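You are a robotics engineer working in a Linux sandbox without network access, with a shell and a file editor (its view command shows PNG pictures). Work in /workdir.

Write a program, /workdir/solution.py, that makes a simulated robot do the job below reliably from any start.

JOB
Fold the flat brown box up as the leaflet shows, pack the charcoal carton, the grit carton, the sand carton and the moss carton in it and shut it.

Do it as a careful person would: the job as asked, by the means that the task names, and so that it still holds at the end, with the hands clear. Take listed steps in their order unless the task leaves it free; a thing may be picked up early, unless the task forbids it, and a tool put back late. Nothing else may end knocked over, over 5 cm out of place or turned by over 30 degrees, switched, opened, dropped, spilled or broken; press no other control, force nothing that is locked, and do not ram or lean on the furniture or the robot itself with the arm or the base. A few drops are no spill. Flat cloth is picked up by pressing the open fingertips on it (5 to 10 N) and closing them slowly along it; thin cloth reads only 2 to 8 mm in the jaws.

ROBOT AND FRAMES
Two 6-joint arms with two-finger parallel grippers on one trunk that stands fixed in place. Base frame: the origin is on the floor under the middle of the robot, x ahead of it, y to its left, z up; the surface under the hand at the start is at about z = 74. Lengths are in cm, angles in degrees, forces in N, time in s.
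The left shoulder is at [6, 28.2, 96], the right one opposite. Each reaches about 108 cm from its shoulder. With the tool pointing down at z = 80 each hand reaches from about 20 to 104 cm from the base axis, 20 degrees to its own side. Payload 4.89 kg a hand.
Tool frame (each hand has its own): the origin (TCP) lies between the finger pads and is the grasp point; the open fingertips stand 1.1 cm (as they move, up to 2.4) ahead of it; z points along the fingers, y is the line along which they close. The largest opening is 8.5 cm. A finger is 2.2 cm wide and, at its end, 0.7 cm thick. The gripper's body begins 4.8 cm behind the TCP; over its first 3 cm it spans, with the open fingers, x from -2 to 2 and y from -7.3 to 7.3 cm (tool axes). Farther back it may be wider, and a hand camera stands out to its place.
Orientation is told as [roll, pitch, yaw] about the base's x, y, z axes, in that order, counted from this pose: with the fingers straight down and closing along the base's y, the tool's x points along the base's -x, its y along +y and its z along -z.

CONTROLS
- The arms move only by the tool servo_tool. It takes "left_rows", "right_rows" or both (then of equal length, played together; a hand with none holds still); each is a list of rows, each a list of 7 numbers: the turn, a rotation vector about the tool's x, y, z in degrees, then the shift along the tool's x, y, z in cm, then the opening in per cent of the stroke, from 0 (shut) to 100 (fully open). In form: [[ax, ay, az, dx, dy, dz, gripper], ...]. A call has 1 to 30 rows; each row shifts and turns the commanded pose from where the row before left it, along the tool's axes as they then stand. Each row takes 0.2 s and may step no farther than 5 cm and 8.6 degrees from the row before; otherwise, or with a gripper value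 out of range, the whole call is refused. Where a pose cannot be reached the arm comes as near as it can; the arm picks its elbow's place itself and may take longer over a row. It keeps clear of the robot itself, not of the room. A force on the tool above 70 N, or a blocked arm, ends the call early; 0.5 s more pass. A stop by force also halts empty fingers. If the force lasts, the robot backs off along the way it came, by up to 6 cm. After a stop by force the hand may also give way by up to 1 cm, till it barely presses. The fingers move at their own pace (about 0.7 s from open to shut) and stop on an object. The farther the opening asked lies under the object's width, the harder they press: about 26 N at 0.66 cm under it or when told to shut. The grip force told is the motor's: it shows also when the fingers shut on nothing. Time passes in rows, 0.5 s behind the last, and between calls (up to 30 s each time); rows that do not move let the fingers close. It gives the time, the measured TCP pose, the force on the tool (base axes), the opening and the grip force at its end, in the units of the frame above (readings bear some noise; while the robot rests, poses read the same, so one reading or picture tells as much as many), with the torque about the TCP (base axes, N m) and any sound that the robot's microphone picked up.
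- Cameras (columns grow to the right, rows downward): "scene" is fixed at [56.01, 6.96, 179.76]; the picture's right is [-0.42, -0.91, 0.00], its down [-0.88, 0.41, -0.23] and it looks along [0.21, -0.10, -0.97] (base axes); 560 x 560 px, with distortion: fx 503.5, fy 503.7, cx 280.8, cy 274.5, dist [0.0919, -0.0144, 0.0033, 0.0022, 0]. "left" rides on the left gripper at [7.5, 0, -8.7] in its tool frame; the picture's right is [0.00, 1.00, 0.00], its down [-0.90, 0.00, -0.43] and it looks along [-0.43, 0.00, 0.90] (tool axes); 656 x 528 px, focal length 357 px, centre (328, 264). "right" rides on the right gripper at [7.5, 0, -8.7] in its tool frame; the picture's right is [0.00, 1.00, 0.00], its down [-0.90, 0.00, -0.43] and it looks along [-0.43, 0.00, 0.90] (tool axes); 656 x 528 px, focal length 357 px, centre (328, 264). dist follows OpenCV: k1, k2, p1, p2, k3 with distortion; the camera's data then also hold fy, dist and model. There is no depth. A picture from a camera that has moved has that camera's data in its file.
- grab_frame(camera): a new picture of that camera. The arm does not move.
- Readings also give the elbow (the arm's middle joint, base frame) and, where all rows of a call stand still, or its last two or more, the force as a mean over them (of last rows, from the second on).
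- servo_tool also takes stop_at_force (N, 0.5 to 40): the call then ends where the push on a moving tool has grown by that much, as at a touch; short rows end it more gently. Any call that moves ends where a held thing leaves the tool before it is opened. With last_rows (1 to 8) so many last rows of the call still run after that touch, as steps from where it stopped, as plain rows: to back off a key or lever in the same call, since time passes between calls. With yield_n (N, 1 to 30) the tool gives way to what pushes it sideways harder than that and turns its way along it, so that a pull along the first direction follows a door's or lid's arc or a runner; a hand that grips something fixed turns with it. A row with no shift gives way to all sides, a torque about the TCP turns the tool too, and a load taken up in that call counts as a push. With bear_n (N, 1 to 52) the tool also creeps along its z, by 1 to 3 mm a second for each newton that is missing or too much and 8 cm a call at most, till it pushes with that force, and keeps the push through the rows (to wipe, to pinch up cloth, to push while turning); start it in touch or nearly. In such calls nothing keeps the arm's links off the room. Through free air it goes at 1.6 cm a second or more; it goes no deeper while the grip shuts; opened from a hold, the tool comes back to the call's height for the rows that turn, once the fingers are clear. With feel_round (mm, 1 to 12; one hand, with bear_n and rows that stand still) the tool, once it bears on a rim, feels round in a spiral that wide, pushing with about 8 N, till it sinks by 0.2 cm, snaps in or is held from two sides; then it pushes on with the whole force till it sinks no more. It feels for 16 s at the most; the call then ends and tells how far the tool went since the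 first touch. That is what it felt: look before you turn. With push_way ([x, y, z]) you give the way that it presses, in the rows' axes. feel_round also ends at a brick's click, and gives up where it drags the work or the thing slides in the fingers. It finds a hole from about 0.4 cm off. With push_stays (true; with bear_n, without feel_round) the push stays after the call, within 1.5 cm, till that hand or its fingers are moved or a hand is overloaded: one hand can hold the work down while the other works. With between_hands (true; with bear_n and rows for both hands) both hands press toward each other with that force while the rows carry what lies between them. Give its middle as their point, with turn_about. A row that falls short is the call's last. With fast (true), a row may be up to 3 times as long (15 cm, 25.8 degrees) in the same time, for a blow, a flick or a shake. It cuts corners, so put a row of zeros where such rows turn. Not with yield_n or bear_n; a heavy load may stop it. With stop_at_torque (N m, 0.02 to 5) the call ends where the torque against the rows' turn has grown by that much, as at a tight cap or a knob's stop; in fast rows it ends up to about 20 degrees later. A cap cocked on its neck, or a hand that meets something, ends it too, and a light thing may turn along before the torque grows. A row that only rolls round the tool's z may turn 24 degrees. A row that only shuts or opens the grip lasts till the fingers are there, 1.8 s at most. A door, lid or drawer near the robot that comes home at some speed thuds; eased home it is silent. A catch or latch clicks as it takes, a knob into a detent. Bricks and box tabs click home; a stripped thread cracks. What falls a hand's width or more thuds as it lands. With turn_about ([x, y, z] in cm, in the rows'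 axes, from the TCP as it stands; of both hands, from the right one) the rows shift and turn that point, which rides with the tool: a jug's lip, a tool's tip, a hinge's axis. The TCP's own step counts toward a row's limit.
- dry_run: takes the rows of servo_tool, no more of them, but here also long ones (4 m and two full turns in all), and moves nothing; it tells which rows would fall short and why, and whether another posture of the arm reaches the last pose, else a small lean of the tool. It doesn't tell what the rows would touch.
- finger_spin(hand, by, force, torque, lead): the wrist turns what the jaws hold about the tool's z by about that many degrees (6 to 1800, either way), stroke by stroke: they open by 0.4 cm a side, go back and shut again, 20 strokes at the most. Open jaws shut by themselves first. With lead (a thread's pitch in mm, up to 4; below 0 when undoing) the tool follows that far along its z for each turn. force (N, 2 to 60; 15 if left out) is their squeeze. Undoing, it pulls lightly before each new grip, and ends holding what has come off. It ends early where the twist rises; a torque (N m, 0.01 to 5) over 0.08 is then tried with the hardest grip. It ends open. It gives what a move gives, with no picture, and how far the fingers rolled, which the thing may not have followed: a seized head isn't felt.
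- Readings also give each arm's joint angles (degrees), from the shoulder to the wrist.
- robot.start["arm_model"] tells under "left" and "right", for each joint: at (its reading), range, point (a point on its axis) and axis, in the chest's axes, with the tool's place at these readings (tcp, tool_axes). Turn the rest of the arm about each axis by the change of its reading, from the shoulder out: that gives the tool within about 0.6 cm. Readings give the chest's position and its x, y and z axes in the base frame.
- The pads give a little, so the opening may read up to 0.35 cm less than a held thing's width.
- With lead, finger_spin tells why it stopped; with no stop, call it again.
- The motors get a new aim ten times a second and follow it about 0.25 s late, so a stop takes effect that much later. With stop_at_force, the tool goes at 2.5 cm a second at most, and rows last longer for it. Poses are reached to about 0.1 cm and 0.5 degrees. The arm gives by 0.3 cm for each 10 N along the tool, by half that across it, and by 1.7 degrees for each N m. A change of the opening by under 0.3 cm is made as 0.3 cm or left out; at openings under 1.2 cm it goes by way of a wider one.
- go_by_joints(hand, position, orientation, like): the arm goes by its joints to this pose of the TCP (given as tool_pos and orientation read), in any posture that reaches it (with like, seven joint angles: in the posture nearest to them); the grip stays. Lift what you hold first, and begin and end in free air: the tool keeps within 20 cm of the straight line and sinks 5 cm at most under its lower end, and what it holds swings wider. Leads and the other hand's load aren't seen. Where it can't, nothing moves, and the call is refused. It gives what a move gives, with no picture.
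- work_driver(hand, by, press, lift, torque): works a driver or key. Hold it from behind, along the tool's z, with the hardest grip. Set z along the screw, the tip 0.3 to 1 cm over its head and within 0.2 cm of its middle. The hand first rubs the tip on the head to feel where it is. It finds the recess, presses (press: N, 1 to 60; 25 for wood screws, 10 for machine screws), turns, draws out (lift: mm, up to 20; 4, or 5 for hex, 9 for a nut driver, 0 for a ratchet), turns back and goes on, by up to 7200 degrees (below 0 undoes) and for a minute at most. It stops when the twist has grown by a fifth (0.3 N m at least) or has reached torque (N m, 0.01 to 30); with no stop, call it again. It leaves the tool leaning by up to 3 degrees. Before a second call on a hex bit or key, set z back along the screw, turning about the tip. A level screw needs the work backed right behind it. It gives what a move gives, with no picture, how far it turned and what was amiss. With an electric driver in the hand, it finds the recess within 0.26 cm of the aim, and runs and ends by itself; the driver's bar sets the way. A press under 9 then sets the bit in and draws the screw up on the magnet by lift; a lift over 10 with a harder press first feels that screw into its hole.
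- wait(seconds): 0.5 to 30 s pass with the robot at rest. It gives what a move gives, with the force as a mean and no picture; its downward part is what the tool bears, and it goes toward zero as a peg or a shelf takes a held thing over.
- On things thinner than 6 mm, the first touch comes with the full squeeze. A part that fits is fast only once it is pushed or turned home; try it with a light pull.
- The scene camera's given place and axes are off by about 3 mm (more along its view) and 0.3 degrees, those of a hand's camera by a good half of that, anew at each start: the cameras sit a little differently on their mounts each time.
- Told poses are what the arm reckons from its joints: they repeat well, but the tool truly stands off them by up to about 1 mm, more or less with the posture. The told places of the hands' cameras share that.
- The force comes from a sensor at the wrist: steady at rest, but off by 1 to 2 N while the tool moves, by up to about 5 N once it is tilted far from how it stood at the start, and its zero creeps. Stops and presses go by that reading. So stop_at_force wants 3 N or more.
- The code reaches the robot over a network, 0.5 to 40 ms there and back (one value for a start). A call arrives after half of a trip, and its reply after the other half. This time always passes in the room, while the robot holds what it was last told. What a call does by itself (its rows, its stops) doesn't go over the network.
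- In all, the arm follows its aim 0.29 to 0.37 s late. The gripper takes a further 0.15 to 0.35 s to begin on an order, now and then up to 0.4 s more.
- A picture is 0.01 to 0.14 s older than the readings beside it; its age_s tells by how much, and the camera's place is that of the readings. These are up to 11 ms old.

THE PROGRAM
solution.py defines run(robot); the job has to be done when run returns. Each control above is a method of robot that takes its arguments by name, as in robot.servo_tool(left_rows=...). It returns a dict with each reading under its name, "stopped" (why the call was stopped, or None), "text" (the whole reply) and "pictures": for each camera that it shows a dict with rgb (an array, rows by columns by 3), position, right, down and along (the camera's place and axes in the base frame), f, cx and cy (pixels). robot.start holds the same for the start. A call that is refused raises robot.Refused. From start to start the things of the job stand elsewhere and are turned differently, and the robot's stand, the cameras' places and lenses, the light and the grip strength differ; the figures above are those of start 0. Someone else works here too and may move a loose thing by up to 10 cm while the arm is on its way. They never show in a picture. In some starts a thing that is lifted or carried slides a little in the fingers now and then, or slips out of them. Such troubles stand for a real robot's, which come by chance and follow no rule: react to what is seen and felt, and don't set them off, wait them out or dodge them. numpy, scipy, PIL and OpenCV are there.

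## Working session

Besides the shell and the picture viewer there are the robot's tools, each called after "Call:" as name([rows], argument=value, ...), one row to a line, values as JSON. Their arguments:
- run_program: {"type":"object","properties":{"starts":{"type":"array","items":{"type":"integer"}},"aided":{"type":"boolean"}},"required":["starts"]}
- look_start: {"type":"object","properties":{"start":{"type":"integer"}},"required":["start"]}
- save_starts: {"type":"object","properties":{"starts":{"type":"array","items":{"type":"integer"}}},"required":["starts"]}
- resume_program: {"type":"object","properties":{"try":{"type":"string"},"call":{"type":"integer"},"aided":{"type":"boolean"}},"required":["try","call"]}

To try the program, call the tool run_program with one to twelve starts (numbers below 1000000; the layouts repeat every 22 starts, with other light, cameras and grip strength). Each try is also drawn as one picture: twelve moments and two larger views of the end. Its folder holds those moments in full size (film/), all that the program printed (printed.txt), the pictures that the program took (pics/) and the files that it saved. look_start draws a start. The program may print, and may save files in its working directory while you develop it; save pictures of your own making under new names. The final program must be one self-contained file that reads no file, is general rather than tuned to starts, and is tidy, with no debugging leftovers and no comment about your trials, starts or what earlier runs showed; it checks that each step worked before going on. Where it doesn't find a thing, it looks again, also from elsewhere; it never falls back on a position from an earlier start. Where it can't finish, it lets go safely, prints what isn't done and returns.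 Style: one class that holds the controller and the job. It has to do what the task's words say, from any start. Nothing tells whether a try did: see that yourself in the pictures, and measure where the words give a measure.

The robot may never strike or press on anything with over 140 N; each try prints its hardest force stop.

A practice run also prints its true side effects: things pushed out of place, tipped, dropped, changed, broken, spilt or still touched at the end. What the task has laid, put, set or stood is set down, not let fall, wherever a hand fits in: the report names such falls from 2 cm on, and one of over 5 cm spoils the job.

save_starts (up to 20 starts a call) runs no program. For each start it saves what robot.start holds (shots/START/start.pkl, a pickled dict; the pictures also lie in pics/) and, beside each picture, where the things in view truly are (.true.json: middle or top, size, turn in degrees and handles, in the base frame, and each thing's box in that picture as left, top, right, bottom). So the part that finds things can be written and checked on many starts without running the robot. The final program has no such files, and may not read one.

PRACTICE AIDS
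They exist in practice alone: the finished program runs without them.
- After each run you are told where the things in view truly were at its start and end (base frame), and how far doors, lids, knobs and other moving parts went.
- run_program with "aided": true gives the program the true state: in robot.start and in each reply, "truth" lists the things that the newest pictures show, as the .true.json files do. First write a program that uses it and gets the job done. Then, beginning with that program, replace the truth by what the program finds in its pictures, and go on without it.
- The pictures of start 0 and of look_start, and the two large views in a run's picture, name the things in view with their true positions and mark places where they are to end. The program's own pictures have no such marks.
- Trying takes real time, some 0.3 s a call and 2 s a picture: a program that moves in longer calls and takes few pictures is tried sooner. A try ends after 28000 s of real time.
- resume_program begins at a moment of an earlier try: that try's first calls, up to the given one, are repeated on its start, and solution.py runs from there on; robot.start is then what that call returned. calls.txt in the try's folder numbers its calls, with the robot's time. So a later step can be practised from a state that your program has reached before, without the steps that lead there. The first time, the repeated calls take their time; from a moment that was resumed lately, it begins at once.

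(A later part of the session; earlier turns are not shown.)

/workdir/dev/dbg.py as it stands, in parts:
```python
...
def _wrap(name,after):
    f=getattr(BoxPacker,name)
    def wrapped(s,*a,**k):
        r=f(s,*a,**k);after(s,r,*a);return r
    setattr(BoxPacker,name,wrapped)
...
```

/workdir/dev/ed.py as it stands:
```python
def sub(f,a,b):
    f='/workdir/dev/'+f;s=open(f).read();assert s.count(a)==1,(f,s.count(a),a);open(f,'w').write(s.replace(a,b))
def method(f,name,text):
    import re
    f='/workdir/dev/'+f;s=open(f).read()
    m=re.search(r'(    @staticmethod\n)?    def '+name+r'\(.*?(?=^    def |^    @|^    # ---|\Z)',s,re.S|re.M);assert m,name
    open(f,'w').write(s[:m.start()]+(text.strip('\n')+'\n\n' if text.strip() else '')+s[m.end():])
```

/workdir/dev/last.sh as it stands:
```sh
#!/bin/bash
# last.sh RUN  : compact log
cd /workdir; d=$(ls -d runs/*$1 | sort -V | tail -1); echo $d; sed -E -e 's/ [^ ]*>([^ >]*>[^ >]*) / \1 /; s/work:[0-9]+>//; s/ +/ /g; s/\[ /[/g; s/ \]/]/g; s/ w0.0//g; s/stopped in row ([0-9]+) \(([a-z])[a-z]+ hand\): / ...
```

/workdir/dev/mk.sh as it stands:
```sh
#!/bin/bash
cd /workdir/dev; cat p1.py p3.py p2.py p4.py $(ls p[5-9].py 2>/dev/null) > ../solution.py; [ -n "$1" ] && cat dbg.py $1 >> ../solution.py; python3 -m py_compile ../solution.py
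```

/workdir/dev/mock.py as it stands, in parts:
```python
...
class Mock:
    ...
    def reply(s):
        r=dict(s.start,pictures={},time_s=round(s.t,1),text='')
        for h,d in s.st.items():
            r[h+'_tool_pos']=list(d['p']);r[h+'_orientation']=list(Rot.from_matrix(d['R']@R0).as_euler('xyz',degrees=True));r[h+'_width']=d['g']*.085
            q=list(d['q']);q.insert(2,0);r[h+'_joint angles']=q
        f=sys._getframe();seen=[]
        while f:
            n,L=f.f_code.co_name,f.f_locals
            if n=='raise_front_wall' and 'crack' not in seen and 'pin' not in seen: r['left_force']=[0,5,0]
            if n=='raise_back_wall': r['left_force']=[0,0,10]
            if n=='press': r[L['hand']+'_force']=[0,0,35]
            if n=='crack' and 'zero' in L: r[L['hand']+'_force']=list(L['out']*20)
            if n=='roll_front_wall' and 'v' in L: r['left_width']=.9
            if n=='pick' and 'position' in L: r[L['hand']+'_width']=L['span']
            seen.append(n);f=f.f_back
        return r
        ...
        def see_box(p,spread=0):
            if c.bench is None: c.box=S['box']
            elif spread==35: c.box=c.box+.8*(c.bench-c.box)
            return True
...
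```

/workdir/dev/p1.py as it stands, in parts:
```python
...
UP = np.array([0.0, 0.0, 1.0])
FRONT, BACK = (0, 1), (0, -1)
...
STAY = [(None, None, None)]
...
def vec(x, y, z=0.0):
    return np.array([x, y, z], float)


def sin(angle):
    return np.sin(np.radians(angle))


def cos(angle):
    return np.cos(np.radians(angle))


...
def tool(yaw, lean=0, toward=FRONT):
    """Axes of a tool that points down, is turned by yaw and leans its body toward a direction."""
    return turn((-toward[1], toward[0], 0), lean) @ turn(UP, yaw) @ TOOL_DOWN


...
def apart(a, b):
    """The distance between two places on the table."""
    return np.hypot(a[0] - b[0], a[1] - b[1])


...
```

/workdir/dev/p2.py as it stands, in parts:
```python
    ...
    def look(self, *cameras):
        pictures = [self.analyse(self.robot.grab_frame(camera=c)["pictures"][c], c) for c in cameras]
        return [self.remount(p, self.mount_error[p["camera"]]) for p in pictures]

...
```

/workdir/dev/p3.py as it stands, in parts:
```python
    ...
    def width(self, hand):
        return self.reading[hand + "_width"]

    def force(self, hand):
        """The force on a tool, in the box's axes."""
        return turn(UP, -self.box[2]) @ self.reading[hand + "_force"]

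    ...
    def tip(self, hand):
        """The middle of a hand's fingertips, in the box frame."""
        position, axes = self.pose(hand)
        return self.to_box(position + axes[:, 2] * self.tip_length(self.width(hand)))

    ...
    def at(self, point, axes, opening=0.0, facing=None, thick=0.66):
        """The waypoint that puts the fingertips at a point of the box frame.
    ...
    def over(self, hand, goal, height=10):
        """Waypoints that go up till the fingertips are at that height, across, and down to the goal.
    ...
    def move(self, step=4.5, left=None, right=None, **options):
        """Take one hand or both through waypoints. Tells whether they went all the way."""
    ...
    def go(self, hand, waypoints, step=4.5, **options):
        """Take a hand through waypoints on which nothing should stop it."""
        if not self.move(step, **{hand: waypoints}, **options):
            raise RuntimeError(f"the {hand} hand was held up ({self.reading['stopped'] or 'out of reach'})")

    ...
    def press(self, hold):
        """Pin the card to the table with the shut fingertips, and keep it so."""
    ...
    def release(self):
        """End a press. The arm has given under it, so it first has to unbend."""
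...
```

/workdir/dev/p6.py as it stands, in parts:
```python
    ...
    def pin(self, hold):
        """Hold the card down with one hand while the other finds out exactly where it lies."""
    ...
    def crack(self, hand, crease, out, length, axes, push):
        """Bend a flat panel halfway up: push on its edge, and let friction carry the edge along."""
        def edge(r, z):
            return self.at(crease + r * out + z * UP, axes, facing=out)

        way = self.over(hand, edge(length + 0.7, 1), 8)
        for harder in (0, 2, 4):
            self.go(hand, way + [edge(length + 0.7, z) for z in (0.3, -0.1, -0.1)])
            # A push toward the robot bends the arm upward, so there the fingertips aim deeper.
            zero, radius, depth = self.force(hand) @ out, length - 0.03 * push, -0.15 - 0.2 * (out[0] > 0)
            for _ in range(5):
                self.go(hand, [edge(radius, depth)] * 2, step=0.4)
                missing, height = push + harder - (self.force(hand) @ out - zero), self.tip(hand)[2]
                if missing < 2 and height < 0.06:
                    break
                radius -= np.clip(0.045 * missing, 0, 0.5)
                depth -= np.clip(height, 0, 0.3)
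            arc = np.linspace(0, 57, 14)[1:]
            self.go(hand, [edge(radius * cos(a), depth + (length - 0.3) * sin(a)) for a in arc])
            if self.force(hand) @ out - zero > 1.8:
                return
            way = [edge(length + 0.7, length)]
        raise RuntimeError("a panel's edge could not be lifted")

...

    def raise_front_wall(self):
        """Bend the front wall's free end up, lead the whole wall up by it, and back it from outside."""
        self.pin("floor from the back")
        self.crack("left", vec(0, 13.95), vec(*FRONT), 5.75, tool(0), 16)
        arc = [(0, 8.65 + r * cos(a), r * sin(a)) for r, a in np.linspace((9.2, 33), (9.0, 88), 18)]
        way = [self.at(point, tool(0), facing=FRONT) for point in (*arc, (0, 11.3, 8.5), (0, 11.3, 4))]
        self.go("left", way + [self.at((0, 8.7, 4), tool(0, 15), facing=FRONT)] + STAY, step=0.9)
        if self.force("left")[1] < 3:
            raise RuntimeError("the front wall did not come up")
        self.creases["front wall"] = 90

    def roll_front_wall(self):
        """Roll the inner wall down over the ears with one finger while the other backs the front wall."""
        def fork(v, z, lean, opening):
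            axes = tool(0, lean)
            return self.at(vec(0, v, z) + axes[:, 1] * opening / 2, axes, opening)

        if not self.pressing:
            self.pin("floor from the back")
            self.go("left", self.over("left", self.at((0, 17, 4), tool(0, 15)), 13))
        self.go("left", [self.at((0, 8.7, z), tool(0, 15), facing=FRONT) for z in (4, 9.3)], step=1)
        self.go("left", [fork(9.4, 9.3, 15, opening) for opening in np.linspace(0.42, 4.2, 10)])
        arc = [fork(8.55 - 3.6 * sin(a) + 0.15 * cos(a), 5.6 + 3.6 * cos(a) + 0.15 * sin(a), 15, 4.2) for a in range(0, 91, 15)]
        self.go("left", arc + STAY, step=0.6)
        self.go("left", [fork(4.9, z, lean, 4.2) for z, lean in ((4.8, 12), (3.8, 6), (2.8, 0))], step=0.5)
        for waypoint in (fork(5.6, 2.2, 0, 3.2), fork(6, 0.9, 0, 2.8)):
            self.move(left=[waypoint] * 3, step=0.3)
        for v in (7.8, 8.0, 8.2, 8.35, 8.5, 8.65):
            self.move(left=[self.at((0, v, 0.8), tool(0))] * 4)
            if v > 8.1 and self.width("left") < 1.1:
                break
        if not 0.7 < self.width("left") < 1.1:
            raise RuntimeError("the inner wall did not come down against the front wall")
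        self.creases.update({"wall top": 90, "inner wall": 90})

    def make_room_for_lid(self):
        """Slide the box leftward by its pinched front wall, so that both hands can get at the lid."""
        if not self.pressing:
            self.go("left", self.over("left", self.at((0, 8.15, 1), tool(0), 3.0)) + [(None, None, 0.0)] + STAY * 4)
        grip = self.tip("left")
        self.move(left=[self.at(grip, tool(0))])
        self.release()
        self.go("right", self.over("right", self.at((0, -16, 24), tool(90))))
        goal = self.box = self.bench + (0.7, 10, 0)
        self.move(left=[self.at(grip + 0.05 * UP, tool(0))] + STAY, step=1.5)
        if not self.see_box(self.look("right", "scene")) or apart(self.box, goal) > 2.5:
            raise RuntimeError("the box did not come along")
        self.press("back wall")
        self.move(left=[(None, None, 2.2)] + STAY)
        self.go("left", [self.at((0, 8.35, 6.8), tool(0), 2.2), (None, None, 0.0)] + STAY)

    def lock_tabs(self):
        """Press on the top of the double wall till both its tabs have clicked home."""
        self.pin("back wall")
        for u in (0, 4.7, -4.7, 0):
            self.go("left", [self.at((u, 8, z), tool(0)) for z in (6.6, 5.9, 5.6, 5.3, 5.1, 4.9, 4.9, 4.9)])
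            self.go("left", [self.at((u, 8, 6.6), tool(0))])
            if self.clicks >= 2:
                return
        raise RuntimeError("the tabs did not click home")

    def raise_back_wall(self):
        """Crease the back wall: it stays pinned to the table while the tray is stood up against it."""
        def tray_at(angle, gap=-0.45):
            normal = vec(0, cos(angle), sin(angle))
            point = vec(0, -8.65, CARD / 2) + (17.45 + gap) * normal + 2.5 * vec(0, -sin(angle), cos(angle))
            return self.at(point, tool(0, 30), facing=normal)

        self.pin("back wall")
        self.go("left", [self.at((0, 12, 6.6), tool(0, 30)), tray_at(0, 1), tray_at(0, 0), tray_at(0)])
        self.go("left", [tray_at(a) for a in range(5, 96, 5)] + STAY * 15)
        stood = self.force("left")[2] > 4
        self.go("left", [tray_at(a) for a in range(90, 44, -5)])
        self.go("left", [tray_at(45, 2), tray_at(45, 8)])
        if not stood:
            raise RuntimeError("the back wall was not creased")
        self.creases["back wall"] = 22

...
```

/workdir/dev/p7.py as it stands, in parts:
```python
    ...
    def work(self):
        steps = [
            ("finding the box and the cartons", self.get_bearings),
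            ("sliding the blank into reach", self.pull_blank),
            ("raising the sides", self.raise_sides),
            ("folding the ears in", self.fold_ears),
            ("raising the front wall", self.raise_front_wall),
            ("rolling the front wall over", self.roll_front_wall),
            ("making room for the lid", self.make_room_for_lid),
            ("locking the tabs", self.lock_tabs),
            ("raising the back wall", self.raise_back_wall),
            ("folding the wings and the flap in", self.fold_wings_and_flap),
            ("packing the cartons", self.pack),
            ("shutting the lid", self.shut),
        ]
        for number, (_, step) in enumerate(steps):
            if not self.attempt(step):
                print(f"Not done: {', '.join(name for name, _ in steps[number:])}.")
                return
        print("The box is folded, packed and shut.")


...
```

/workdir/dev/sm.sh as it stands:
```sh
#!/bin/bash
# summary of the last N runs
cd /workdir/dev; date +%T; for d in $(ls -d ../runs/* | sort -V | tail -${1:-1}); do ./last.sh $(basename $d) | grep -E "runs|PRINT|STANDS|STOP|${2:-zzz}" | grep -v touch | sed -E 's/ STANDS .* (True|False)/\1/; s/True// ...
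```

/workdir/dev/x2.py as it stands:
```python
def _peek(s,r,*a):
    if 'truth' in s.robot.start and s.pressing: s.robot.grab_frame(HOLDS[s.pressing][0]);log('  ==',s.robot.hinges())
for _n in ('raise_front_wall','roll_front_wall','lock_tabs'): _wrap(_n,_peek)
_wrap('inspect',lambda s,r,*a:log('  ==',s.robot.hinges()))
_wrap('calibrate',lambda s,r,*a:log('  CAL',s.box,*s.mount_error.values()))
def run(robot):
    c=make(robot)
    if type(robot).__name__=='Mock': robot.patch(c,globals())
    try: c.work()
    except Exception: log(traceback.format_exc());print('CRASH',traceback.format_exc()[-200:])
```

```bash
cd /workdir/runs; for d in 015_start17 016_start17 017_start17 018_start17 019_start17; do echo $d; cat $d/log.txt $d/printed.txt 2>/dev/null| grep -E "WT=|click" | sed -E 's/ (LBE|RBE|LFE|RFE|LLW|RLW|LF|L|BW|RS)=-?[0-9]+//g; s/box \[[^]]*\] [-0-9.]+ [0-9]+//' | cut -c1-120 | tr '\n' '|'; echo; done; cd ../dev; ./last.sh 035_start19 | grep -E "roll_front|==|make_room" | cut -c1-130 | tail -22
```

```text
015_start17
  FW=77 IW=9 LS=84 WT=23|  FW=91 IW=1 LS=84 WT=18|  FW=80 IW=2 LS=84 WT=22|  FW=79 IW=3 LS=84 WT=24|  FW=91 IW=5 LS=84 WT=29|  FW=91 IW=12 LS=84 WT=47|  FW=91 IW=17 LS=85 WT=67|  FW=91 IW=40 LS=86 WT=62|  FW=91 IW=47 LS=87 WT=73|  FW=90 IW=43 LS=89 WT=89|  FW=90 IW=44 LS=90 WT=96|  FW=89 IW=63 LS=90 WT=97|  FW=89 IW=72 LS=90 WT=90|  FW=89 IW=74 LS=90 WT=89|  FW=88 IW=72 LS=90 WT=86|  FW=52 IW=40 LS=90 WT=55|
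016_start17
  FW=90 IW=44 LS=90 WT=96|  FW=90 IW=61 LS=90 WT=97|  FW=89 IW=82 LS=90 WT=84|  FW=89 IW=98 LS=90 WT=74|  FW=90 IW=109 LS=90 WT=71|  FW=90 IW=109 LS=90 WT=71|  FW=90 IW=109 LS=90 WT=72|  FW=90 IW=108 LS=90 WT=72|  FW=90 IW=104 LS=90 WT=75|  FW=90 IW=103 LS=90 WT=76|
017_start17
  FW=90 IW=109 LS=90 WT=71|  FW=90 IW=108 LS=90 WT=72|  FW=90 IW=108 LS=90 WT=72|  FW=90 IW=108 LS=90 WT=73|  FW=90 IW=107 LS=90 WT=73|  FW=90 IW=107 LS=90 WT=73|  FW=90 IW=107 LS=90 WT=73|  FW=90 IW=107 LS=90 WT=73|  FW=90 IW=107 LS=90 WT=73|  FW=90 IW=107 LS=90 WT=73|  FW=90 IW=107 LS=90 WT=73|  FW=90 IW=107 LS=90 WT=73|  FW=90 IW=107 LS=90 WT=73|
018_start17
  FW=90 IW=109 LS=90 WT=71|  FW=90 IW=108 LS=90 WT=72|  FW=90 IW=108 LS=90 WT=72|  note: heard: click, click|down t=195.9 l tip[0.21 8.34 0.8 ] F[1.67 1.63 9.  ] w1.28 g20.1 heard: click, click| t=195.9 r tip[ -6.39 -12.61   0.99] F[-2.4   0.26 -4.6 ] w0.0 g15.2 heard: click, click|  FW=90 IW=100 LS=90 WT=80|  FW=90 IW=100 LS=90 WT=80|  FW=90 IW=100 LS=90 WT=80|  FW=90 IW=100 LS=90 WT=80|  FW=90 IW=100 LS=90 WT=80|  FW=90 IW=100 LS=90 WT=80|  FW=90 IW=100 LS=90 WT=80|  FW=90 IW=100 LS=90 WT=80|
019_start17
  FW=90 IW=109 LS=90 WT=71|  FW=90 IW=108 LS=90 WT=72|  FW=90 IW=107 LS=90 WT=73|  FW=90 IW=104 LS=90 WT=76|  FW=90 IW=103 LS=90 WT=77|  FW=90 IW=101 LS=90 WT=78|  note: heard: click, click|top t=200.9 l tip[0.02 8.1  5.61] F[-0.92  1.08  7.3 ] w0.0 g10.8 heard: click, click|  FW=90 IW=98 LS=90 WT=81|  FW=90 IW=98 LS=90 WT=81|  FW=90 IW=98 LS=90 WT=81|  FW=90 IW=98 LS=90 WT=81|  FW=90 IW=98 LS=90 WT=81|  FW=90 IW=98 LS=90 WT=81|  FW=90 IW=98 LS=90 WT=81|  FW=90 IW=98 LS=90 WT=81|  FW=90 IW=98 LS=90 WT=81|  FW=90 IW=98 LS=90 WT=81|  FW=90 IW=98 LS=90 WT=81|  FW=90 IW=98 LS=90 WT=81|  FW=90 IW=98 LS=90 WT=81|  FW=90 IW=98 LS=90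 WT=81|
 == true [70.2, -9.0, 74.1] -2 LBE=91 LFE=-44 LS=83 RBE=89 RFE=-44 RLW=1 RS=86
 == true [70.2, -9.0, 74.1] -2 LBE=90 LFE=88 LS=84 RBE=89 RLW=1 RS=84
 == true [70.4, -9.2, 74.1] -2 IW=19 LBE=90 LS=84 RBE=89 RFE=91 RS=84 WT=5
140 t=251 attempt:1012>roll_front_wall:892 l [-0.08 9.35 9.29] F[0.1 0.6 0.1] pin[-7 -5 34] 
141 t=254 attempt:1012>roll_front_wall:893 l [-0.12 11.46 8.77] F[0.4 -0.1 0.1] w4.23 pin[-7 -5 34] 
142 t=257 attempt:1012>roll_front_wall:895 l [-0.05 7. 5.38] F[1. 0.9 4.5] w4.29 pin[-6 -5 34] 
143 t=259 attempt:1012>roll_front_wall:896 l [-0.01 6.77 3.38] F[0.5 -3.3 8.1] w4.44 pin[-6 -4 34] 
144 t=261 attempt:1012>roll_front_wall:898 l [-0.01 7.17 2.65] F[-0.6 2.3 8.9] w2.99 pin[-6 -5 34] 
145 t=263 attempt:1012>roll_front_wall:898 l [-0.11 7.21 1.31] F[-0.6 -1.5 0.9] w2.81 pin[-6 -5 34] STOP5l the held thing left the
146 t=264 attempt:1012>roll_front_wall:900 l [-0.06 8.13 0.98] F[-4.5 7.5 4.3] w0.93 pin[-5 -5 33] 
147 t=266 attempt:1012>roll_front_wall:900 l [-0.06 8.13 0.97] F[-5.1 3. 4.5] w0.93 pin[-5 -5 33] 
148 t=267 attempt:1012>roll_front_wall:900 l [-0.05 8.13 0.97] F[-3.6 -2.5 1.8] w0.93 pin[-5 -4 33] 
 == true [70.4, -9.2, 74.1] -2 IW=121 LBE=90 LS=88 RBE=89 RS=88 WT=58
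150 t=268 attempt:1012>make_room_for_lid:912 l [-0.05 8.14 0.96] F[-1.4 -2.4 -0.9] w0.93 pin[-5 -4 33] 
151 t=270 make_room_for_lid:913>release:244 r [-0.11 -3.46 7.24] F[-0.6 -0.7 0.5] 
152 t=272 attempt:1012>make_room_for_lid:914 r [0.03 -16. 24.01] F[-0.3 0.3 0.] 
153 t=275 attempt:1012>make_room_for_lid:916 l [-0.05 8.08 1.06] F[-0.2 -0.2 -0.5] w0.93 
156 t=278 make_room_for_lid:919>press:231 r [0.01 -12.98 2.56] F[-0.6 -1.3 0.2] 
157 t=279 make_room_for_lid:919>press:232 r [0.09 -12.96 1.19] F[-1.2 -1.1 0.1] 
158 t=280 make_room_for_lid:919>press:233 r [0.11 -12.93 0.8] F[-8.9 -2.6 33.9] 
159 t=282 attempt:1012>make_room_for_lid:920 l [-0.33 8.26 1.21] F[-1. -2.4 -0.6] w2.2 pin[-8 -3 34] 
160 t=284 attempt:1012>make_room_for_lid:921 l [-0.21 7.87 6.13] F[1.3 -21.8 -11.3] w1.45 pin[-4 12 34] 
```

```bash
cd /workdir/dev; python3 - <<'E'
from ed import *
sub('p6.py',"            if self.force(hand) @ out - zero > 1.8:\n                return\n","            already_up = missing > push + harder - 2\n            if already_up or self.force(hand) @ out - zero > 1.8:\n                return\n")
method('p6.py','raise_front_wall','''
    def raise_front_wall(self):
        """Bend the front wall's free end up, then slide down its face while pushing it upright."""
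        self.pin("floor from the back")
        self.crack("left", vec(0, 13.95), vec(*FRONT), 5.75, tool(0), 17)
        spiral = [self.at((0, 8.7 + radius * cos(a), radius * sin(a)), tool(0, lean), facing=FRONT)
                  for radius, a, lean in ((8.5, 42, 10), (7.2, 58, 22), (5.2, 75, 25), (4, 90, 22))]
        self.go("left", spiral + STAY * 3, step=0.7)
        if self.force("left")[1] < 1.5:
            raise RuntimeError("the front wall did not come up")
        self.creases["front wall"] = 90
''')
method('p6.py','roll_front_wall','''
    def roll_front_wall(self):
        """Roll the inner wall down over the ears with one finger while the other backs the front wall.

        The finger pushes close to the two creases of the wall's top, so that both of them give.
        """
        def fork(v, z, lean, opening):
            axes = tool(0, lean)
            return self.at(vec(0, v, z) + axes[:, 1] * opening / 2, axes, opening)

        if "inner wall" in self.creases:
            way = [fork(v, 7.3, 35, 6.0) for v in (11, 4)]
        else:
            way = [self.at((0, 8.7, z), tool(0, 22), facing=FRONT) for z in (4, 7.9)]
            way = [self.at((0, 17, 3), tool(0, 22))] * (not self.pressing) + way
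            way += [fork(9.3, 7.8, 20, opening) for opening in np.linspace(0.4, 2.9, 7)]
            way += [fork(8.55 - 2.2 * sin(a) + 0.3 * cos(a), 5.6 + 2.2 * cos(a), 18, 2.9) for a in range(0, 90, 12)]
        if not self.pressing:
            self.pin("floor from the back")
            self.go("left", self.over("left", way[0], 13))
        self.go("left", way + [fork(6.3, 5.5, 18, 2.9)], step=0.8)
        self.creases.update({"wall top": 90, "inner wall": 90})
        for step in ((6.2, 4.4, 10, 2.9), (5.6, 2.6, 0, 3.3), (6, 0.9, 0, 2.8)):
            self.move(left=[fork(*step)] * 3, step=0.35)
        for v in (7.8, 8.0, 8.2, 8.35, 8.5, 8.65):
            self.move(left=[self.at((0, v, 0.8), tool(0))] * 4)
            if v > 8.1 and self.width("left") < 1.1:
                break
        if not 0.7 < self.width("left") < 1.1:
            raise RuntimeError("the inner wall did not come down against the front wall")
        self.make_room_for_lid()
        self.lock_tabs()
''')
method('p6.py','make_room_for_lid','''
    def make_room_for_lid(self):
        """Slide the box leftward by its pinched front wall, so that both hands can get at the lid."""
        grip = self.tip("left")
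        self.move(left=[self.at(grip, tool(0))])
        self.release()
        self.go("right", self.over("right", self.at((0, -16, 24), tool(90))))
        goal = self.box = self.bench + (0.7, 10, 0)
        self.move(left=[self.at(grip + 0.05 * UP, tool(0))] + STAY, step=1.5)
        if not self.see_box(self.look("right", "scene")) or apart(self.box, goal) > 2.5:
            raise RuntimeError("the box did not come along")
''')
method('p6.py','lock_tabs','''
    def lock_tabs(self):
        """Let go of the double wall and press on its top till both its tabs have clicked home."""
        self.press("back wall")
        self.move(left=[(None, None, 2.2)] + STAY)
        self.go("left", [self.at((0, 8.35, 6.8), tool(0), 2.2), (None, None, 0.0)] + STAY)
        if self.width("left") > 0.5:
            raise RuntimeError("the inner wall sprang up again")
        for u in (0, 4.7, -4.7, 0):
            self.go("left", [self.at((u, 8, z), tool(0)) for z in (6.6, 5.9, 5.6, 5.3, 5.1, 4.9, 4.9, 4.9)])
            self.go("left", [self.at((u, 8, 6.6), tool(0))])
            if self.clicks >= 2:
                return
        raise RuntimeError("the tabs did not click home")
''')
sub('p7.py','''            ("rolling the front wall over", self.roll_front_wall),
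            ("making room for the lid", self.make_room_for_lid),
            ("locking the tabs", self.lock_tabs),
''','''            ("rolling it over till its tabs click", self.roll_front_wall),
''')
sub('dbg.py',"for _n in ('raise_front_wall','roll_front_wall','lock_tabs'): _wrap(_n,_peek)","for _n in ('raise_front_wall','lock_tabs','raise_back_wall'): _wrap(_n,_peek)")
E
./mk.sh x2.py; cat mock.py | head -70; python3 mock.py 2 | tail -5
```

```text
import sys,os,json,importlib.util
from kin import *
from common import load,truth
class Mock:
    class Refused(Exception): pass
    def __init__(s,n):
        s.start=load(n);s.T=truth(n);s.start['truth']=list(s.T.values());s.F=min(t['centre'][1] for c in ['scene','left','right'] for t in json.load(open(f'/workdir/shots/{n}/pics/000_{c}.true.json'))['things'] if t['name']=='finial');s.n=0;s.t=0;s.st={};s.mock=True
        if len(sys.argv)>3: s.T['flat brown box'].update(centre=[float(sys.argv[2]),float(sys.argv[3]),74.15],yaw=180)
        for h in('left','right'):
            s.st[h]=dict(p=np.array(s.start[h+'_tool_pos']),R=Rot.from_euler('xyz',s.start[h+'_orientation'],degrees=True).as_matrix()@R0,g=100,q=np.array(s.start[h+'_joint angles'])[IDX])
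    def reply(s):
        r=dict(s.start,pictures={},time_s=round(s.t,1),text='')
        for h,d in s.st.items():
            r[h+'_tool_pos']=list(d['p']);r[h+'_orientation']=list(Rot.from_matrix(d['R']@R0).as_euler('xyz',degrees=True));r[h+'_width']=d['g']*.085
            q=list(d['q']);q.insert(2,0);r[h+'_joint angles']=q
        f=sys._getframe();seen=[]
        while f:
            n,L=f.f_code.co_name,f.f_locals
            if n=='raise_front_wall' and 'crack' not in seen and 'pin' not in seen: r['left_force']=[0,5,0]
            if n=='raise_back_wall': r['left_force']=[0,0,10]
            if n=='press': r[L['hand']+'_force']=[0,0,35]
            if n=='crack' and 'zero' in L: r[L['hand']+'_force']=list(L['out']*20)
            if n=='roll_front_wall' and 'v' in L: r['left_width']=.9
            if n=='pick' and 'position' in L: r[L['hand']+'_width']=L['span']
            seen.append(n);f=f.f_back
        return r
    def servo_tool(s,left_rows=None,right_rows=None,**kw):
        s.n+=1;rows={h:r for h,r in(('left',left_rows),('right',right_rows)) if r};n=len(next(iter(rows.values())));assert 1<=n<=30 and all(len(r)==n for r in rows.values())
        worst=99;err=0;el=180;low=999;w5=1;wall=99;tab=99
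        for i in range(n):
            for h in rows:
                r=np.array(rows[h][i]);d=s.st[h];assert np.linalg.norm(r[:3])<=8.6 and np.linalg.norm(r[3:6])<=5 and 0<=r[6]<=100,r
                d['p']=d['p']+d['R']@r[3:6];d['R']=d['R']@Rot.from_rotvec(r[:3],degrees=True).as_matrix();d['g']=r[6]
                d['q'],e=ik(h,d['p'],d['R'],d['q']);err=max(err,e);el=min(el,d['q'][2]);w5=min(w5,abs(np.sin(np.radians(d['q'][4]))))
            S={h:spheres(h,d['q'],d['g']) for h,d in s.st.items()}
            worst=min(worst,gap(S['left'],S['right']))
            wall=min(wall,(S['right'][:,1]-S['right'][:,3]).min()-s.F+111)
            for a in S.values():
                a=a[(a[:,3]>1.5)&(a[:,0]+a[:,3]>59)]
                if len(a): tab=min(tab,(a[:,2]-a[:,3]).min()-74)
            low=min(low,gap(S['left'],np.array([(x+5*(int(sys.argv[1]) in(4,7,16)),s.F+3.1,z,1) for x in(81.8,86.4,91,95.6) for z in range(75,90,2)])))
        s.t+=.2*n+.5
        if worst<1.5 or err>.1 or el<16 or low<2.5 or w5<.3 or wall<3 or tab<.5:
            import traceback
            st=[f'{f.name}:{f.lineno}' for f in traceback.extract_stack()[3:-3] if f.name!='wrapped']
            print(f'call {s.n} {list(rows)} gap {worst:.1f} err {err:.1f} elbow {el:.0f} post {low:.1f} w5 {w5:.2f} wall {wall:.0f} tab {tab:.1f}',' '.join(st),[d['q'].round().tolist() for d in s.st.values()] if err>.1 else [d['p'].round().tolist() for d in s.st.values()] if worst<1.5 else '')
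        return s.reply()
    def wait(s,seconds): s.t+=seconds;return s.reply()
    def grab_frame(s,camera): return dict(truth=s.start['truth'],pictures={camera:s.start['pictures'][camera]},stopped=None,text='')
    def patch(s,c,G):
        b=s.T['flat brown box'];S=dict(box=np.array([*b['centre'][:2],G['wrap'](b['yaw']-180)]));C={k[:-7]:np.array([*t['centre'][:2],t['yaw']]) for k,t in s.T.items() if 'carton' in k}
        s.c=c;c.look=lambda *a:[None]*len(a);c.calibrate=lambda p:0
        c.mat_near=66.5 if int(sys.argv[1]) in(4,7,16) else 61.8;c.mat_left=s.F-8.3
        def see_box(p,spread=0):
            if c.bench is None: c.box=S['box']
            elif spread==35: c.box=c.box+.8*(c.bench-c.box)
            return True
        def see_cartons(p): c.cartons={k:v.copy() for k,v in C.items() if k not in c.packed};return True
        c.see_box=see_box;c.see_cartons=see_cartons;c.fit_carton=lambda p,q:(q,0,1)
        f=c.shift_carton
        def shift(n,g,goal): f(n,g,goal);s.notes.append(f"{n[:2]}:{g[0][0]}{np.degrees(np.arcsin(g[1][2,0])):.0f}"+('L' if g[2]>5 else '')+('' if c.in_box(goal) else f'>({goal[0]:.0f},{goal[1]:.0f})'));C[n]=np.array(goal)
        c.shift_carton=shift;s.notes=[];c.clicks=2
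        for k,v in dict(fit=lambda *a:(a[3],99,1),stands=lambda *a,**k:True,hide_packed=lambda p:p).items(): setattr(c,k,v)
if __name__=='__main__':
    os.makedirs('/tmp/mock',exist_ok=True);os.chdir('/tmp/mock')
    sp=importlib.util.spec_from_file_location('sol','/workdir/solution.py');m=importlib.util.module_from_spec(sp);sp.loader.exec_module(m)
    r=Mock(int(sys.argv[1]));m.run(r);print(sys.argv[1],'calls',r.n,'t',round(r.t),*r.notes)
Setback: the inner wall sprang up again.
Setback: the inner wall sprang up again.
Setback: the inner wall sprang up again.
Not done: rolling it over till its tabs click, raising the back wall, folding the wings and the flap in, packing the cartons, shutting the lid.
2 calls 132 t 281 gr:l0>(67,7)Traceback (most recent call last):
  File "<stdin>", line 80, in <module>
  File "/workdir/dev/ed.py", line 2, in sub
    f='/workdir/dev/'+f;s=open(f).read();assert s.count(a)==1,(f,s.count(a),a);open(f,'w').write(s.replace(a,b))
                                                ^^^^^^^^^^^^^
AssertionError: ('/workdir/dev/dbg.py', 0, "for _n in ('raise_front_wall','roll_front_wall','lock_tabs'): _wrap(_n,_peek)")
```

```bash
cd /workdir/dev; python3 - <<'E'
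from ed import *
sub('x2.py',"('raise_front_wall','roll_front_wall','lock_tabs')","('raise_front_wall','roll_front_wall','lock_tabs','raise_back_wall')")
sub('p6.py',"        self.make_room_for_lid()\n        self.lock_tabs()\n","")
sub('p6.py',"    def raise_back_wall(self):","""    def finish_front_wall(self):
        self.roll_front_wall()
        self.make_room_for_lid()
        self.lock_tabs()

    def raise_back_wall(self):""")
sub('p7.py',"tabs click\", self.roll_front_wall)","tabs click\", self.finish_front_wall)")
E
./mk.sh x2.py; for s in 2 4 19; do python3 mock.py $s | tail -5; done
```

```text
[99, 99, 99, 99, 99]
The box is folded, packed and shut.
2 calls 161 t 379 gr:l0>(67,7) ch:l0 gr:l0 sa:l-34>(85,4) sa:l0 mo:l-14
[99, 99, 99, 99, 99]
The box is folded, packed and shut.
4 calls 154 t 362 ch:l0 gr:r-18 sa:l0 mo:l-22L>(88,11) mo:l0
[99, 99, 99, 99, 99]
The box is folded, packed and shut.
19 calls 152 t 364 ch:l0>(85,20) ch:l0 gr:l0 sa:l0 mo:l0
```

Call:
run_program(starts=[2,4,19], aided=true)

```text
start 2: the program ran to its end; ended at 227 s after 139 calls; force stops 0; side effects: none; picture: runs/037_start2/film.png
truly, at the start (base frame, cm): flat brown box middle [75.2, -25.1, 74.1], turned 150.0 degrees; charcoal carton middle [87.4, 7.7, 75.0], turned 85.0 degrees; flat brown box inside top [75.2, -25.2, 74.3], turned 150.0 degrees; grit carton middle [66.8, 1.7, 75.0], turned 25.0 degrees; sand carton middle [98.0, -3.0, 75.0], turned -178.0 degrees; moss carton middle [97.1, 10.1, 75.0], turned -1.0 degrees; flat brown box lid middle [64.2, -44.3, 74.1], turned to -0.0 degrees (shut 90.0, open 0.0); flat brown box left lid wing middle [73.0, -49.7, 74.1], turned to 0.0 degrees (shut 90.0, open 0.0); flat brown box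 back wall middle [69.6, -34.9, 74.1], turned to -0.0 degrees (shut 90.0, open 0.0); flat brown box lid flap middle [59.1, -53.3, 74.1], turned to 0.0 degrees (shut 90.0, open 0.0); flat brown box right lid wing middle [55.2, -39.5, 74.1], turned to 0.0 degrees (shut 90.0, open 0.0); finial middle [68.2, 23.4, 75.4], turned -90.0 degrees; flat brown box left back ear middle [79.5, -40.5, 74.1], turned to 0.0 degrees (shut 90.0, open 0.0); finial middle [72.8, 23.4, 75.4], turned -90.0 degrees; finial middle [68.2, 28.0, 75.4], turned -90.0 degrees; flat brown box right back ear middle [59.8, -29.2, 74.1], turned to 0.0 degrees (shut 90.0, open 0.0)
truly, at the end (base frame, cm): flat brown box middle [70.1, -22.5, 74.1], turned 179.0 degrees; charcoal carton middle [87.4, 7.7, 75.0], turned 85.0 degrees; flat brown box inside top [70.1, -22.6, 74.3], turned 179.0 degrees; grit carton middle [66.7, 7.0, 75.0], turned 25.0 degrees; sand carton middle [98.0, -3.0, 75.0], turned -178.0 degrees; moss carton middle [97.1, 10.1, 75.0], turned -1.0 degrees; flat brown box right side middle [58.8, -22.2, 74.2], turned to 0.0 degrees (shut 90.0, open 0.0); flat brown box front wall middle [70.4, -11.1, 74.2], turned to 0.0 degrees (shut 90.0, open 0.0); flat brown box wall top middle [70.4, -8.2, 74.2], turned to 0.3 degrees (shut 90.0, open 0.0); flat brown box right back ear middle [58.6, -33.5, 74.2], turned to 0.8 degrees (shut 90.0, open 0.0); flat brown box left side middle [81.4, -22.7, 74.2], turned to 0.4 degrees (shut 90.0, open 0.0); flat brown box right front ear middle [59.1, -11.0, 74.2], turned to 1.3 degrees (shut 90.0, open 0.0); flat brown box inner wall middle [70.5, -5.2, 74.2], turned to 0.0 degrees (shut 90.0, open 0.0); flat brown box left front ear middle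 [81.7, -11.5, 74.2], turned to 0.1 degrees (shut 90.0, open 0.0); flat brown box back wall middle [69.9, -33.8, 74.1], turned to -0.0 degrees (shut 90.0, open 0.0); flat brown box left back ear middle [81.2, -34.0, 74.2], turned to 0.1 degrees (shut 90.0, open 0.0)
truly, parts that move: flat brown box lid turns from 90 (shut) to 0 (open) degrees: -0 at the start, -0 to 0.1 on the way, 0 at the end; flat brown box left lid wing turns from 90 (shut) to 0 (open) degrees: 0 at the start, 0 to 0.6 on the way, 0.5 at the end; flat brown box back wall turns from 90 (shut) to 0 (open) degrees: -0 at the start, -0.1 to 0.1 on the way, -0 at the end; flat brown box lid flap turns from 90 (shut) to 0 (open) degrees: 0 at the start, 0 to 0.5 on the way, 0.4 at the end; flat brown box right lid wing turns from 90 (shut) to 0 (open) degrees: 0 at the start, 0 to 1 on the way, 0.9 at the end; flat brown box left back ear turns from 90 (shut) to 0 (open) degrees: 0 at the start, 0 to 0.1 on the way, 0.1 at the end; flat brown box right back ear turns from 90 (shut) to 0 (open) degrees: 0 at the start, 0 to 0.8 on the way, 0.8 at the end; flat brown box left side turns from 90 (shut) to 0 (open) degrees: -0 at the start, -0 to 0.4 on the way, 0.4 at the end
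Setback: a panel's edge could not be lifted.
Setback: a panel's edge could not be lifted.
Setback: a panel's edge could not be lifted.
Not done: raising the sides, folding the ears in, raising the front wall, rolling it over till its tabs click, raising the back wall, folding the wings and the flap in, packing the cartons, shutting the lid.

start 4: the program ran to its end; ended at 284 s after 151 calls; force stops 0; side effects: none; picture: runs/037_start4/film.png
truly, at the start (base frame, cm): flat brown box middle [82.4, -21.9, 74.2], turned -160.0 degrees; charcoal carton middle [79.7, 8.8, 75.0], turned -121.0 degrees; flat brown box inside top [82.5, -22.0, 74.3], turned -160.0 degrees; grit carton middle [90.8, 4.3, 75.0], turned -106.0 degrees; sand carton middle [90.4, 20.4, 75.0], turned -145.0 degrees; moss carton middle [99.8, 6.5, 75.0], turned 72.0 degrees; finial middle [73.2, 28.4, 75.4], turned -90.0 degrees; finial middle [73.2, 33.0, 75.4], turned -90.0 degrees; finial middle [77.8, 28.4, 75.4], turned -90.0 degrees; finial middle [77.8, 33.0, 75.4], turned -90.0 degrees; corner post middle [86.8, 31.5, 81.9], turned -90.0 degrees; corner post middle [91.4, 31.5, 81.9], turned -90.0 degrees; flat brown box right front ear middle [68.0, -15.1, 74.2], turned to 0.0 degrees (shut 90.0, open 0.0); flat brown box right side middle [71.8, -25.7, 74.2], turned to -0.0 degrees (shut 90.0, open 0.0); top frame middle [77.2, 47.2, 74.5], turned -90.0 degrees; corner post middle [96.0, 31.5, 81.9], turned -90.0 degrees
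truly, at the end (base frame, cm): flat brown box middle [74.5, -21.0, 74.1], turned -179.0 degrees; charcoal carton middle [79.7, 8.8, 75.0], turned -121.0 degrees; flat brown box inside top [74.5, -21.2, 74.3], turned -179.0 degrees; grit carton middle [90.8, 4.3, 75.0], turned -106.0 degrees; sand carton middle [90.4, 20.4, 75.0], turned -145.0 degrees; moss carton middle [99.8, 6.5, 75.0], turned 72.0 degrees; flat brown box inner wall middle [74.3, -6.2, 78.3], turned to 1.8 degrees (shut 90.0, open 0.0); flat brown box left front ear middle [80.3, -12.7, 76.9], turned to 90.4 degrees (shut 90.0, open 0.0); flat brown box wall top middle [74.4, -7.0, 75.5], turned to 61.7 degrees (shut 90.0, open 0.0); flat brown box right front ear middle [68.6, -12.7, 76.9], turned to 88.6 degrees (shut 90.0, open 0.0); flat brown box left side middle [83.3, -20.9, 76.8], turned to 87.0 degrees (shut 90.0, open 0.0); flat brown box right side middle [65.7, -21.1, 76.8], turned to 87.8 degrees (shut 90.0, open 0.0); flat brown box front wall middle [74.4, -9.7, 74.6], turned to 10.8 degrees (shut 90.0, open 0.0); finial middle [73.2, 28.4, 75.4], turned -90.0 degrees; finial middle [77.8, 28.4, 75.4], turned -90.0 degrees; corner post middle [86.8, 31.5, 81.9], turned -90.0 degrees
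truly, parts that move: flat brown box right front ear turns from 90 (shut) to 0 (open) degrees: 0 at the start, -43.8 to 164.8 on the way, 88.6 at the end; flat brown box right side turns from 90 (shut) to 0 (open) degrees: -0 at the start, -0.6 to 161 on the way, 87.8 at the end; flat brown box right back ear turns from 90 (shut) to 0 (open) degrees: -0 at the start, -78.6 to 167.1 on the way, 89.8 at the end; flat brown box right lid wing turns from 90 (shut) to 0 (open) degrees: -0 at the start, -0 to 0.5 on the way, 0.4 at the end; flat brown box back wall turns from 90 (shut) to 0 (open) degrees: -0.1 at the start, -0.3 to 0.3 on the way, -0 at the end; flat brown box inner wall turns from 90 (shut) to 0 (open) degrees: 0 at the start, -5.8 to 19 on the way, 1.8 at the end; flat brown box lid turns from 90 (shut) to 0 (open) degrees: 0.1 at the start, -0.2 to 0.1 on the way, -0 at the end; flat brown box wall top turns from 90 (shut) to 0 (open) degrees: -0 at the start, -0 to 111 on the way, 61.7 at the end
Setback: the front wall did not come up.
Setback: the inner wall did not come down against the front wall.
Setback: the box was not found under the holding hand.
Setback: the inner wall did not come down against the front wall.
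Not done: rolling it over till its tabs click, raising the back wall, folding the wings and the flap in, packing the cartons, shutting the lid.

start 19: the program ran to its end; ended at 387 s after 228 calls; force stops 0; side effects: none; picture: runs/037_start19/film.png
truly, at the start (base frame, cm): flat brown box middle [84.6, -5.8, 74.2], turned 158.0 degrees; charcoal carton middle [64.1, 4.2, 75.0], turned 83.0 degrees; flat brown box inside top [84.6, -6.0, 74.3], turned 158.0 degrees; grit carton middle [76.2, 22.7, 75.0], turned -15.0 degrees; sand carton middle [93.7, 24.8, 75.0], turned 40.0 degrees; moss carton middle [66.7, 25.7, 75.0], turned -156.0 degrees; flat brown box right lid wing middle [66.9, -22.9, 74.1], turned to -0.0 degrees (shut 90.0, open 0.0); flat brown box lid middle [76.5, -26.4, 74.1], turned to 0.1 degrees (shut 90.0, open 0.0); flat brown box lid flap middle [72.7, -36.0, 74.1], turned to -0.0 degrees (shut 90.0, open 0.0); flat brown box right back ear middle [70.0, -12.1, 74.2], turned to -0.0 degrees (shut 90.0, open 0.0); flat brown box back wall middle [80.5, -16.3, 74.2], turned to -0.1 degrees (shut 90.0, open 0.0); flat brown box left lid wing middle [86.0, -30.5, 74.1], turned to -0.0 degrees (shut 90.0, open 0.0); finial middle [68.2, 43.4, 75.4], turned -90.0 degrees; finial middle [72.8, 43.4, 75.4], turned -90.0 degrees; finial middle [68.2, 48.0, 75.4], turned -90.0 degrees; flat brown box left back ear middle [91.0, -20.4, 74.2], turned to -0.0 degrees (shut 90.0, open 0.0)
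truly, at the end (base frame, cm): flat brown box middle [70.2, -12.4, 74.1], turned 179.0 degrees; charcoal carton middle [74.3, 31.8, 75.0], turned 85.0 degrees; flat brown box inside top [70.2, -12.5, 74.3], turned 179.0 degrees; grit carton middle [76.2, 22.7, 75.0], turned -15.0 degrees; sand carton middle [93.7, 24.8, 75.0], turned 40.0 degrees; moss carton middle [66.7, 25.7, 75.0], turned -156.0 degrees; flat brown box inner wall middle [70.5, 2.2, 78.6], turned to 65.1 degrees (shut 90.0, open 0.0); flat brown box left side middle [78.9, -12.5, 76.8], turned to 89.6 degrees (shut 90.0, open 0.0); flat brown box right side middle [61.6, -12.2, 76.8], turned to 89.1 degrees (shut 90.0, open 0.0); flat brown box left front ear middle [76.1, -4.1, 76.8], turned to 88.6 degrees (shut 90.0, open 0.0); flat brown box right front ear middle [64.7, -3.9, 76.8], turned to 88.7 degrees (shut 90.0, open 0.0); flat brown box right back ear middle [64.3, -20.6, 76.8], turned to 89.1 degrees (shut 90.0, open 0.0); flat brown box wall top middle [70.5, 1.7, 75.8], turned to 4.4 degrees (shut 90.0, open 0.0); flat brown box front wall middle [70.5, -1.1, 74.9], turned to 17.1 degrees (shut 90.0, open 0.0); flat brown box back wall middle [70.0, -23.7, 74.2], turned to 0.0 degrees (shut 90.0, open 0.0); flat brown box lid middle [69.8, -34.5, 74.2], turned to -0.0 degrees (shut 90.0, open 0.0)
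truly, parts that move: flat brown box right lid wing turns from 90 (shut) to 0 (open) degrees: -0 at the start, -0 to 1.2 on the way, 1 at the end; flat brown box lid turns from 90 (shut) to 0 (open) degrees: 0.1 at the start, -0.2 to 0.1 on the way, -0 at the end; flat brown box lid flap turns from 90 (shut) to 0 (open) degrees: -0 at the start, -0 to 0.5 on the way, 0.4 at the end; flat brown box right back ear turns from 90 (shut) to 0 (open) degrees: -0 at the start, -78.9 to 166.3 on the way, 89.1 at the end; flat brown box back wall turns from 90 (shut) to 0 (open) degrees: -0.1 at the start, -0.1 to 0.3 on the way, 0 at the end; flat brown box left lid wing turns from 90 (shut) to 0 (open) degrees: -0 at the start, -0 to 0.6 on the way, 0.5 at the end; flat brown box left back ear turns from 90 (shut) to 0 (open) degrees: -0 at the start, -78.8 to 166.9 on the way, 88.2 at the end; flat brown box right front ear turns from 90 (shut) to 0 (open) degrees: 0 at the start, -78.9 to 164.7 on the way, 88.7 at the end
Setback: the front wall did not come up.
Setback: a panel's edge could not be lifted.
Setback: the inner wall did not come down against the front wall.
Setback: the inner wall did not come down against the front wall.
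Setback: the box was not found under the holding hand.
Not done: rolling it over till its tabs click, raising the back wall, folding the wings and the flap in, packing the cartons, shutting the lid.
```

```bash
cd /workdir/dev; ./sm.sh 3
```

```text
03:47:54
runs/037_start2|Setback: a panel's edge could not be lifted.|Setback: a panel's edge could not be lifted.|Setback: a panel's edge could not be lifted.|ND raising the sides|
runs/037_start4| 0.67| 0.65| 0.66| 0.66| 0.53| 0.65|Setback: the front wall did not come up.|Setback: the inner wall did not come down against the front wall.|Setback: the box was not found under the holding hand.|Setback: the inner wall did not come down against the front wall.|ND rolling it over till its tabs click|
runs/037_start19| 0.68| 0.65| 0.66| 0.66| 0.6| 0.68|Setback: the front wall did not come up.|Setback: a panel's edge could not be lifted.|Setback: the inner wall did not come down against the front wall.|Setback: the inner wall did not come down against the front wall.|Setback: the box was not found under the holding hand.|ND rolling it over till its tabs click|
```

```bash
cd /workdir/dev; ./last.sh start2 | sed -n '/raise_sides/,$p' | head -24; for s in 4 19; do ./last.sh start$s | grep -E "runs|raise_front|PRINT|BOX" | sed -n '/raise_front/,$p' | head -9; done
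```

```text
36 t=54 raise_sides:843>pin:781 r [0.07 -22.19 24.04] F[-0.7 -0.1 0.] 
37 t=57 pin:782>press:231 l [0.1 2.02 2.69] F[-0.5 -1.3 -1.1] 
38 t=57 pin:782>press:232 l [0.09 2.03 1.28] F[-0.5 -1.5 -1.1] 
39 t=59 pin:782>press:233 l [0.08 2.03 0.94] F[-9.8 2.2 34.2] 
 BOX True [69.79 -22.34 -1.22] true [69.8, -22.4, 74.1] -1 
42 t=63 fold_over:835>crack:807 r [-15.21 -1.05 0.1] F[-0.4 -0.1 0.7] pin[-10 2 37] 
43 t=65 fold_over:835>crack:811 r [-14.06 -1. 0.24] F[-3.9 -0.3 5.7] pin[-9 2 36] 
44 t=66 fold_over:835>crack:811 r [-13.64 -1.03 0.16] F[-6.6 -0. 10.3] pin[-9 2 36] 
45 t=68 fold_over:835>crack:811 r [-13.15 -0.98 0.12] F[-8.2 -0.4 12.3] pin[-9 1 36] 
46 t=69 fold_over:835>crack:811 r [-12.76 -1. 0.08] F[-10.4 0.4 15.3] pin[-8 1 36] 
47 t=70 fold_over:835>crack:811 r [-12.39 -0.97 0.1] F[-11.6 -0. 17.] pin[-8 1 36] 
48 t=73 fold_over:835>crack:818 r [-10.65 -1.05 3.54] F[-0.7 -0.2 0.] pin[-9 1 36] 
49 t=75 fold_over:835>crack:807 r [-15.22 -0.99 0.16] F[-0.3 -0.2 0.8] pin[-8 1 36] 
50 t=76 fold_over:835>crack:811 r [-14.1 -1.01 0.24] F[-3. -0.3 4.1] pin[-8 1 35] 
51 t=78 fold_over:835>crack:811 r [-13.6 -1.02 0.24] F[-5.9 -0.1 8.9] pin[-7 1 35] 
52 t=79 fold_over:835>crack:811 r [-13.19 -0.99 0.07] F[-10.2 -0.6 14.2] pin[-7 1 36] 
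53 t=80 fold_over:835>crack:811 r [-12.77 -0.97 0.07] F[-10.4 -0.5 14.9] pin[-7 1 35] 
54 t=81 fold_over:835>crack:811 r [-12.33 -0.97 0.1] F[-11.9 0.4 17.3] pin[-6 0 35] 
55 t=85 fold_over:835>crack:818 r [-10.58 -1.09 3.54] F[-0.7 -0.1 0.] pin[-7 1 36] 
56 t=86 fold_over:835>crack:807 r [-15.2 -1.01 0.17] F[-0.2 -0.3 0.9] pin[-7 1 36] 
57 t=88 fold_over:835>crack:811 r [-14.02 -1.01 0.24] F[-2.6 -0.6 4.2] pin[-7 1 35] 
58 t=89 fold_over:835>crack:811 r [-13.59 -1.03 0.2] F[-6.2 -0.8 9.5] pin[-6 0 35] 
59 t=91 fold_over:835>crack:811 r [-13.16 -1. 0.1] F[-8.8 -0.7 13.5] pin[-6 0 35] 
60 t=92 fold_over:835>crack:811 r [-12.71 -0.98 0.09] F[-10.5 0.3 15.3] pin[-6 0 35] 
68 t=146 raise_front_wall:876>crack:807 l [0.03 21.09 -0.08] F[0.5 0.7 -0.1] pin[-6 2 35] 
69 t=147 raise_front_wall:876>crack:811 l [-0.01 20.08 -0.09] F[0. 6.5 0.8] pin[-6 1 34] 
70 t=149 raise_front_wall:876>crack:811 l [0.1 19.87 -0.08] F[-0.4 14.5 1.1] pin[-5 -1 33] 
71 t=150 raise_front_wall:876>crack:811 l [0.11 19.82 -0.08] F[0.6 16.2 0.8] pin[-4 -2 34] 
72 t=153 raise_front_wall:876>crack:818 l [0.09 17.38 4.63] F[1. 6.3 3.1] pin[-5 -3 35] 
73 t=157 attempt:1023>raise_front_wall:879 l [0.06 9.32 3.99] F[-0. -0.8 -0.8] pin[-4 -4 35] 
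PRINT Setback: the front wall did not come up.
 BOX True [74.05 -19.5 0.43] true [74.1, -19.6, 74.2] 1 IW=4 LBE=90 LFE=91 LS=82 RBE=90 RFE=89 RS=84 WT=16
83 t=172 raise_front_wall:875>pin:781 l [0.97 18.07 19.95] F[0.6 -0.5 0.1] 
91 t=182 raise_front_wall:876>crack:807 l [0.06 20.98 0.] F[-0. 1.3 2.7] pin[-6 -1 35] 
92 t=184 raise_front_wall:876>crack:811 l [0.06 20.16 -0.03] F[-0.2 11.7 3.7] pin[-5 -1 35] 
93 t=184 raise_front_wall:876>crack:811 l [0.07 20.07 -0.03] F[-0.9 16. 4.6] pin[-5 -2 35] 
94 t=186 raise_front_wall:876>crack:811 l [0.08 20.03 -0.03] F[-1. 17.4 4.8] pin[-5 -3 35] 
95 t=189 raise_front_wall:876>crack:818 l [0.08 17.4 4.61] F[1.1 6.5 3.7] pin[-5 -4 35] 
96 t=193 attempt:1023>raise_front_wall:879 l [0.05 9.28 3.99] F[0.4 0.2 -0.2] pin[-5 -4 35] 
PRINT Setback: the front wall did not come up.
 BOX True [69.72 -9.01 -1.1] true [69.6, -9.1, 74.1] -1 IW=21 LBE=90 LFE=92 LS=84 RBE=90 RFE=89 RLW=1 RS=84 WT=1
 BOX True [69.74 -8.99 -1.08] true [69.6, -9.1, 74.1] -1 IW=21 LBE=90 LFE=92 LS=84 RBE=90 RFE=89 RLW=1 RS=84 WT=1
```

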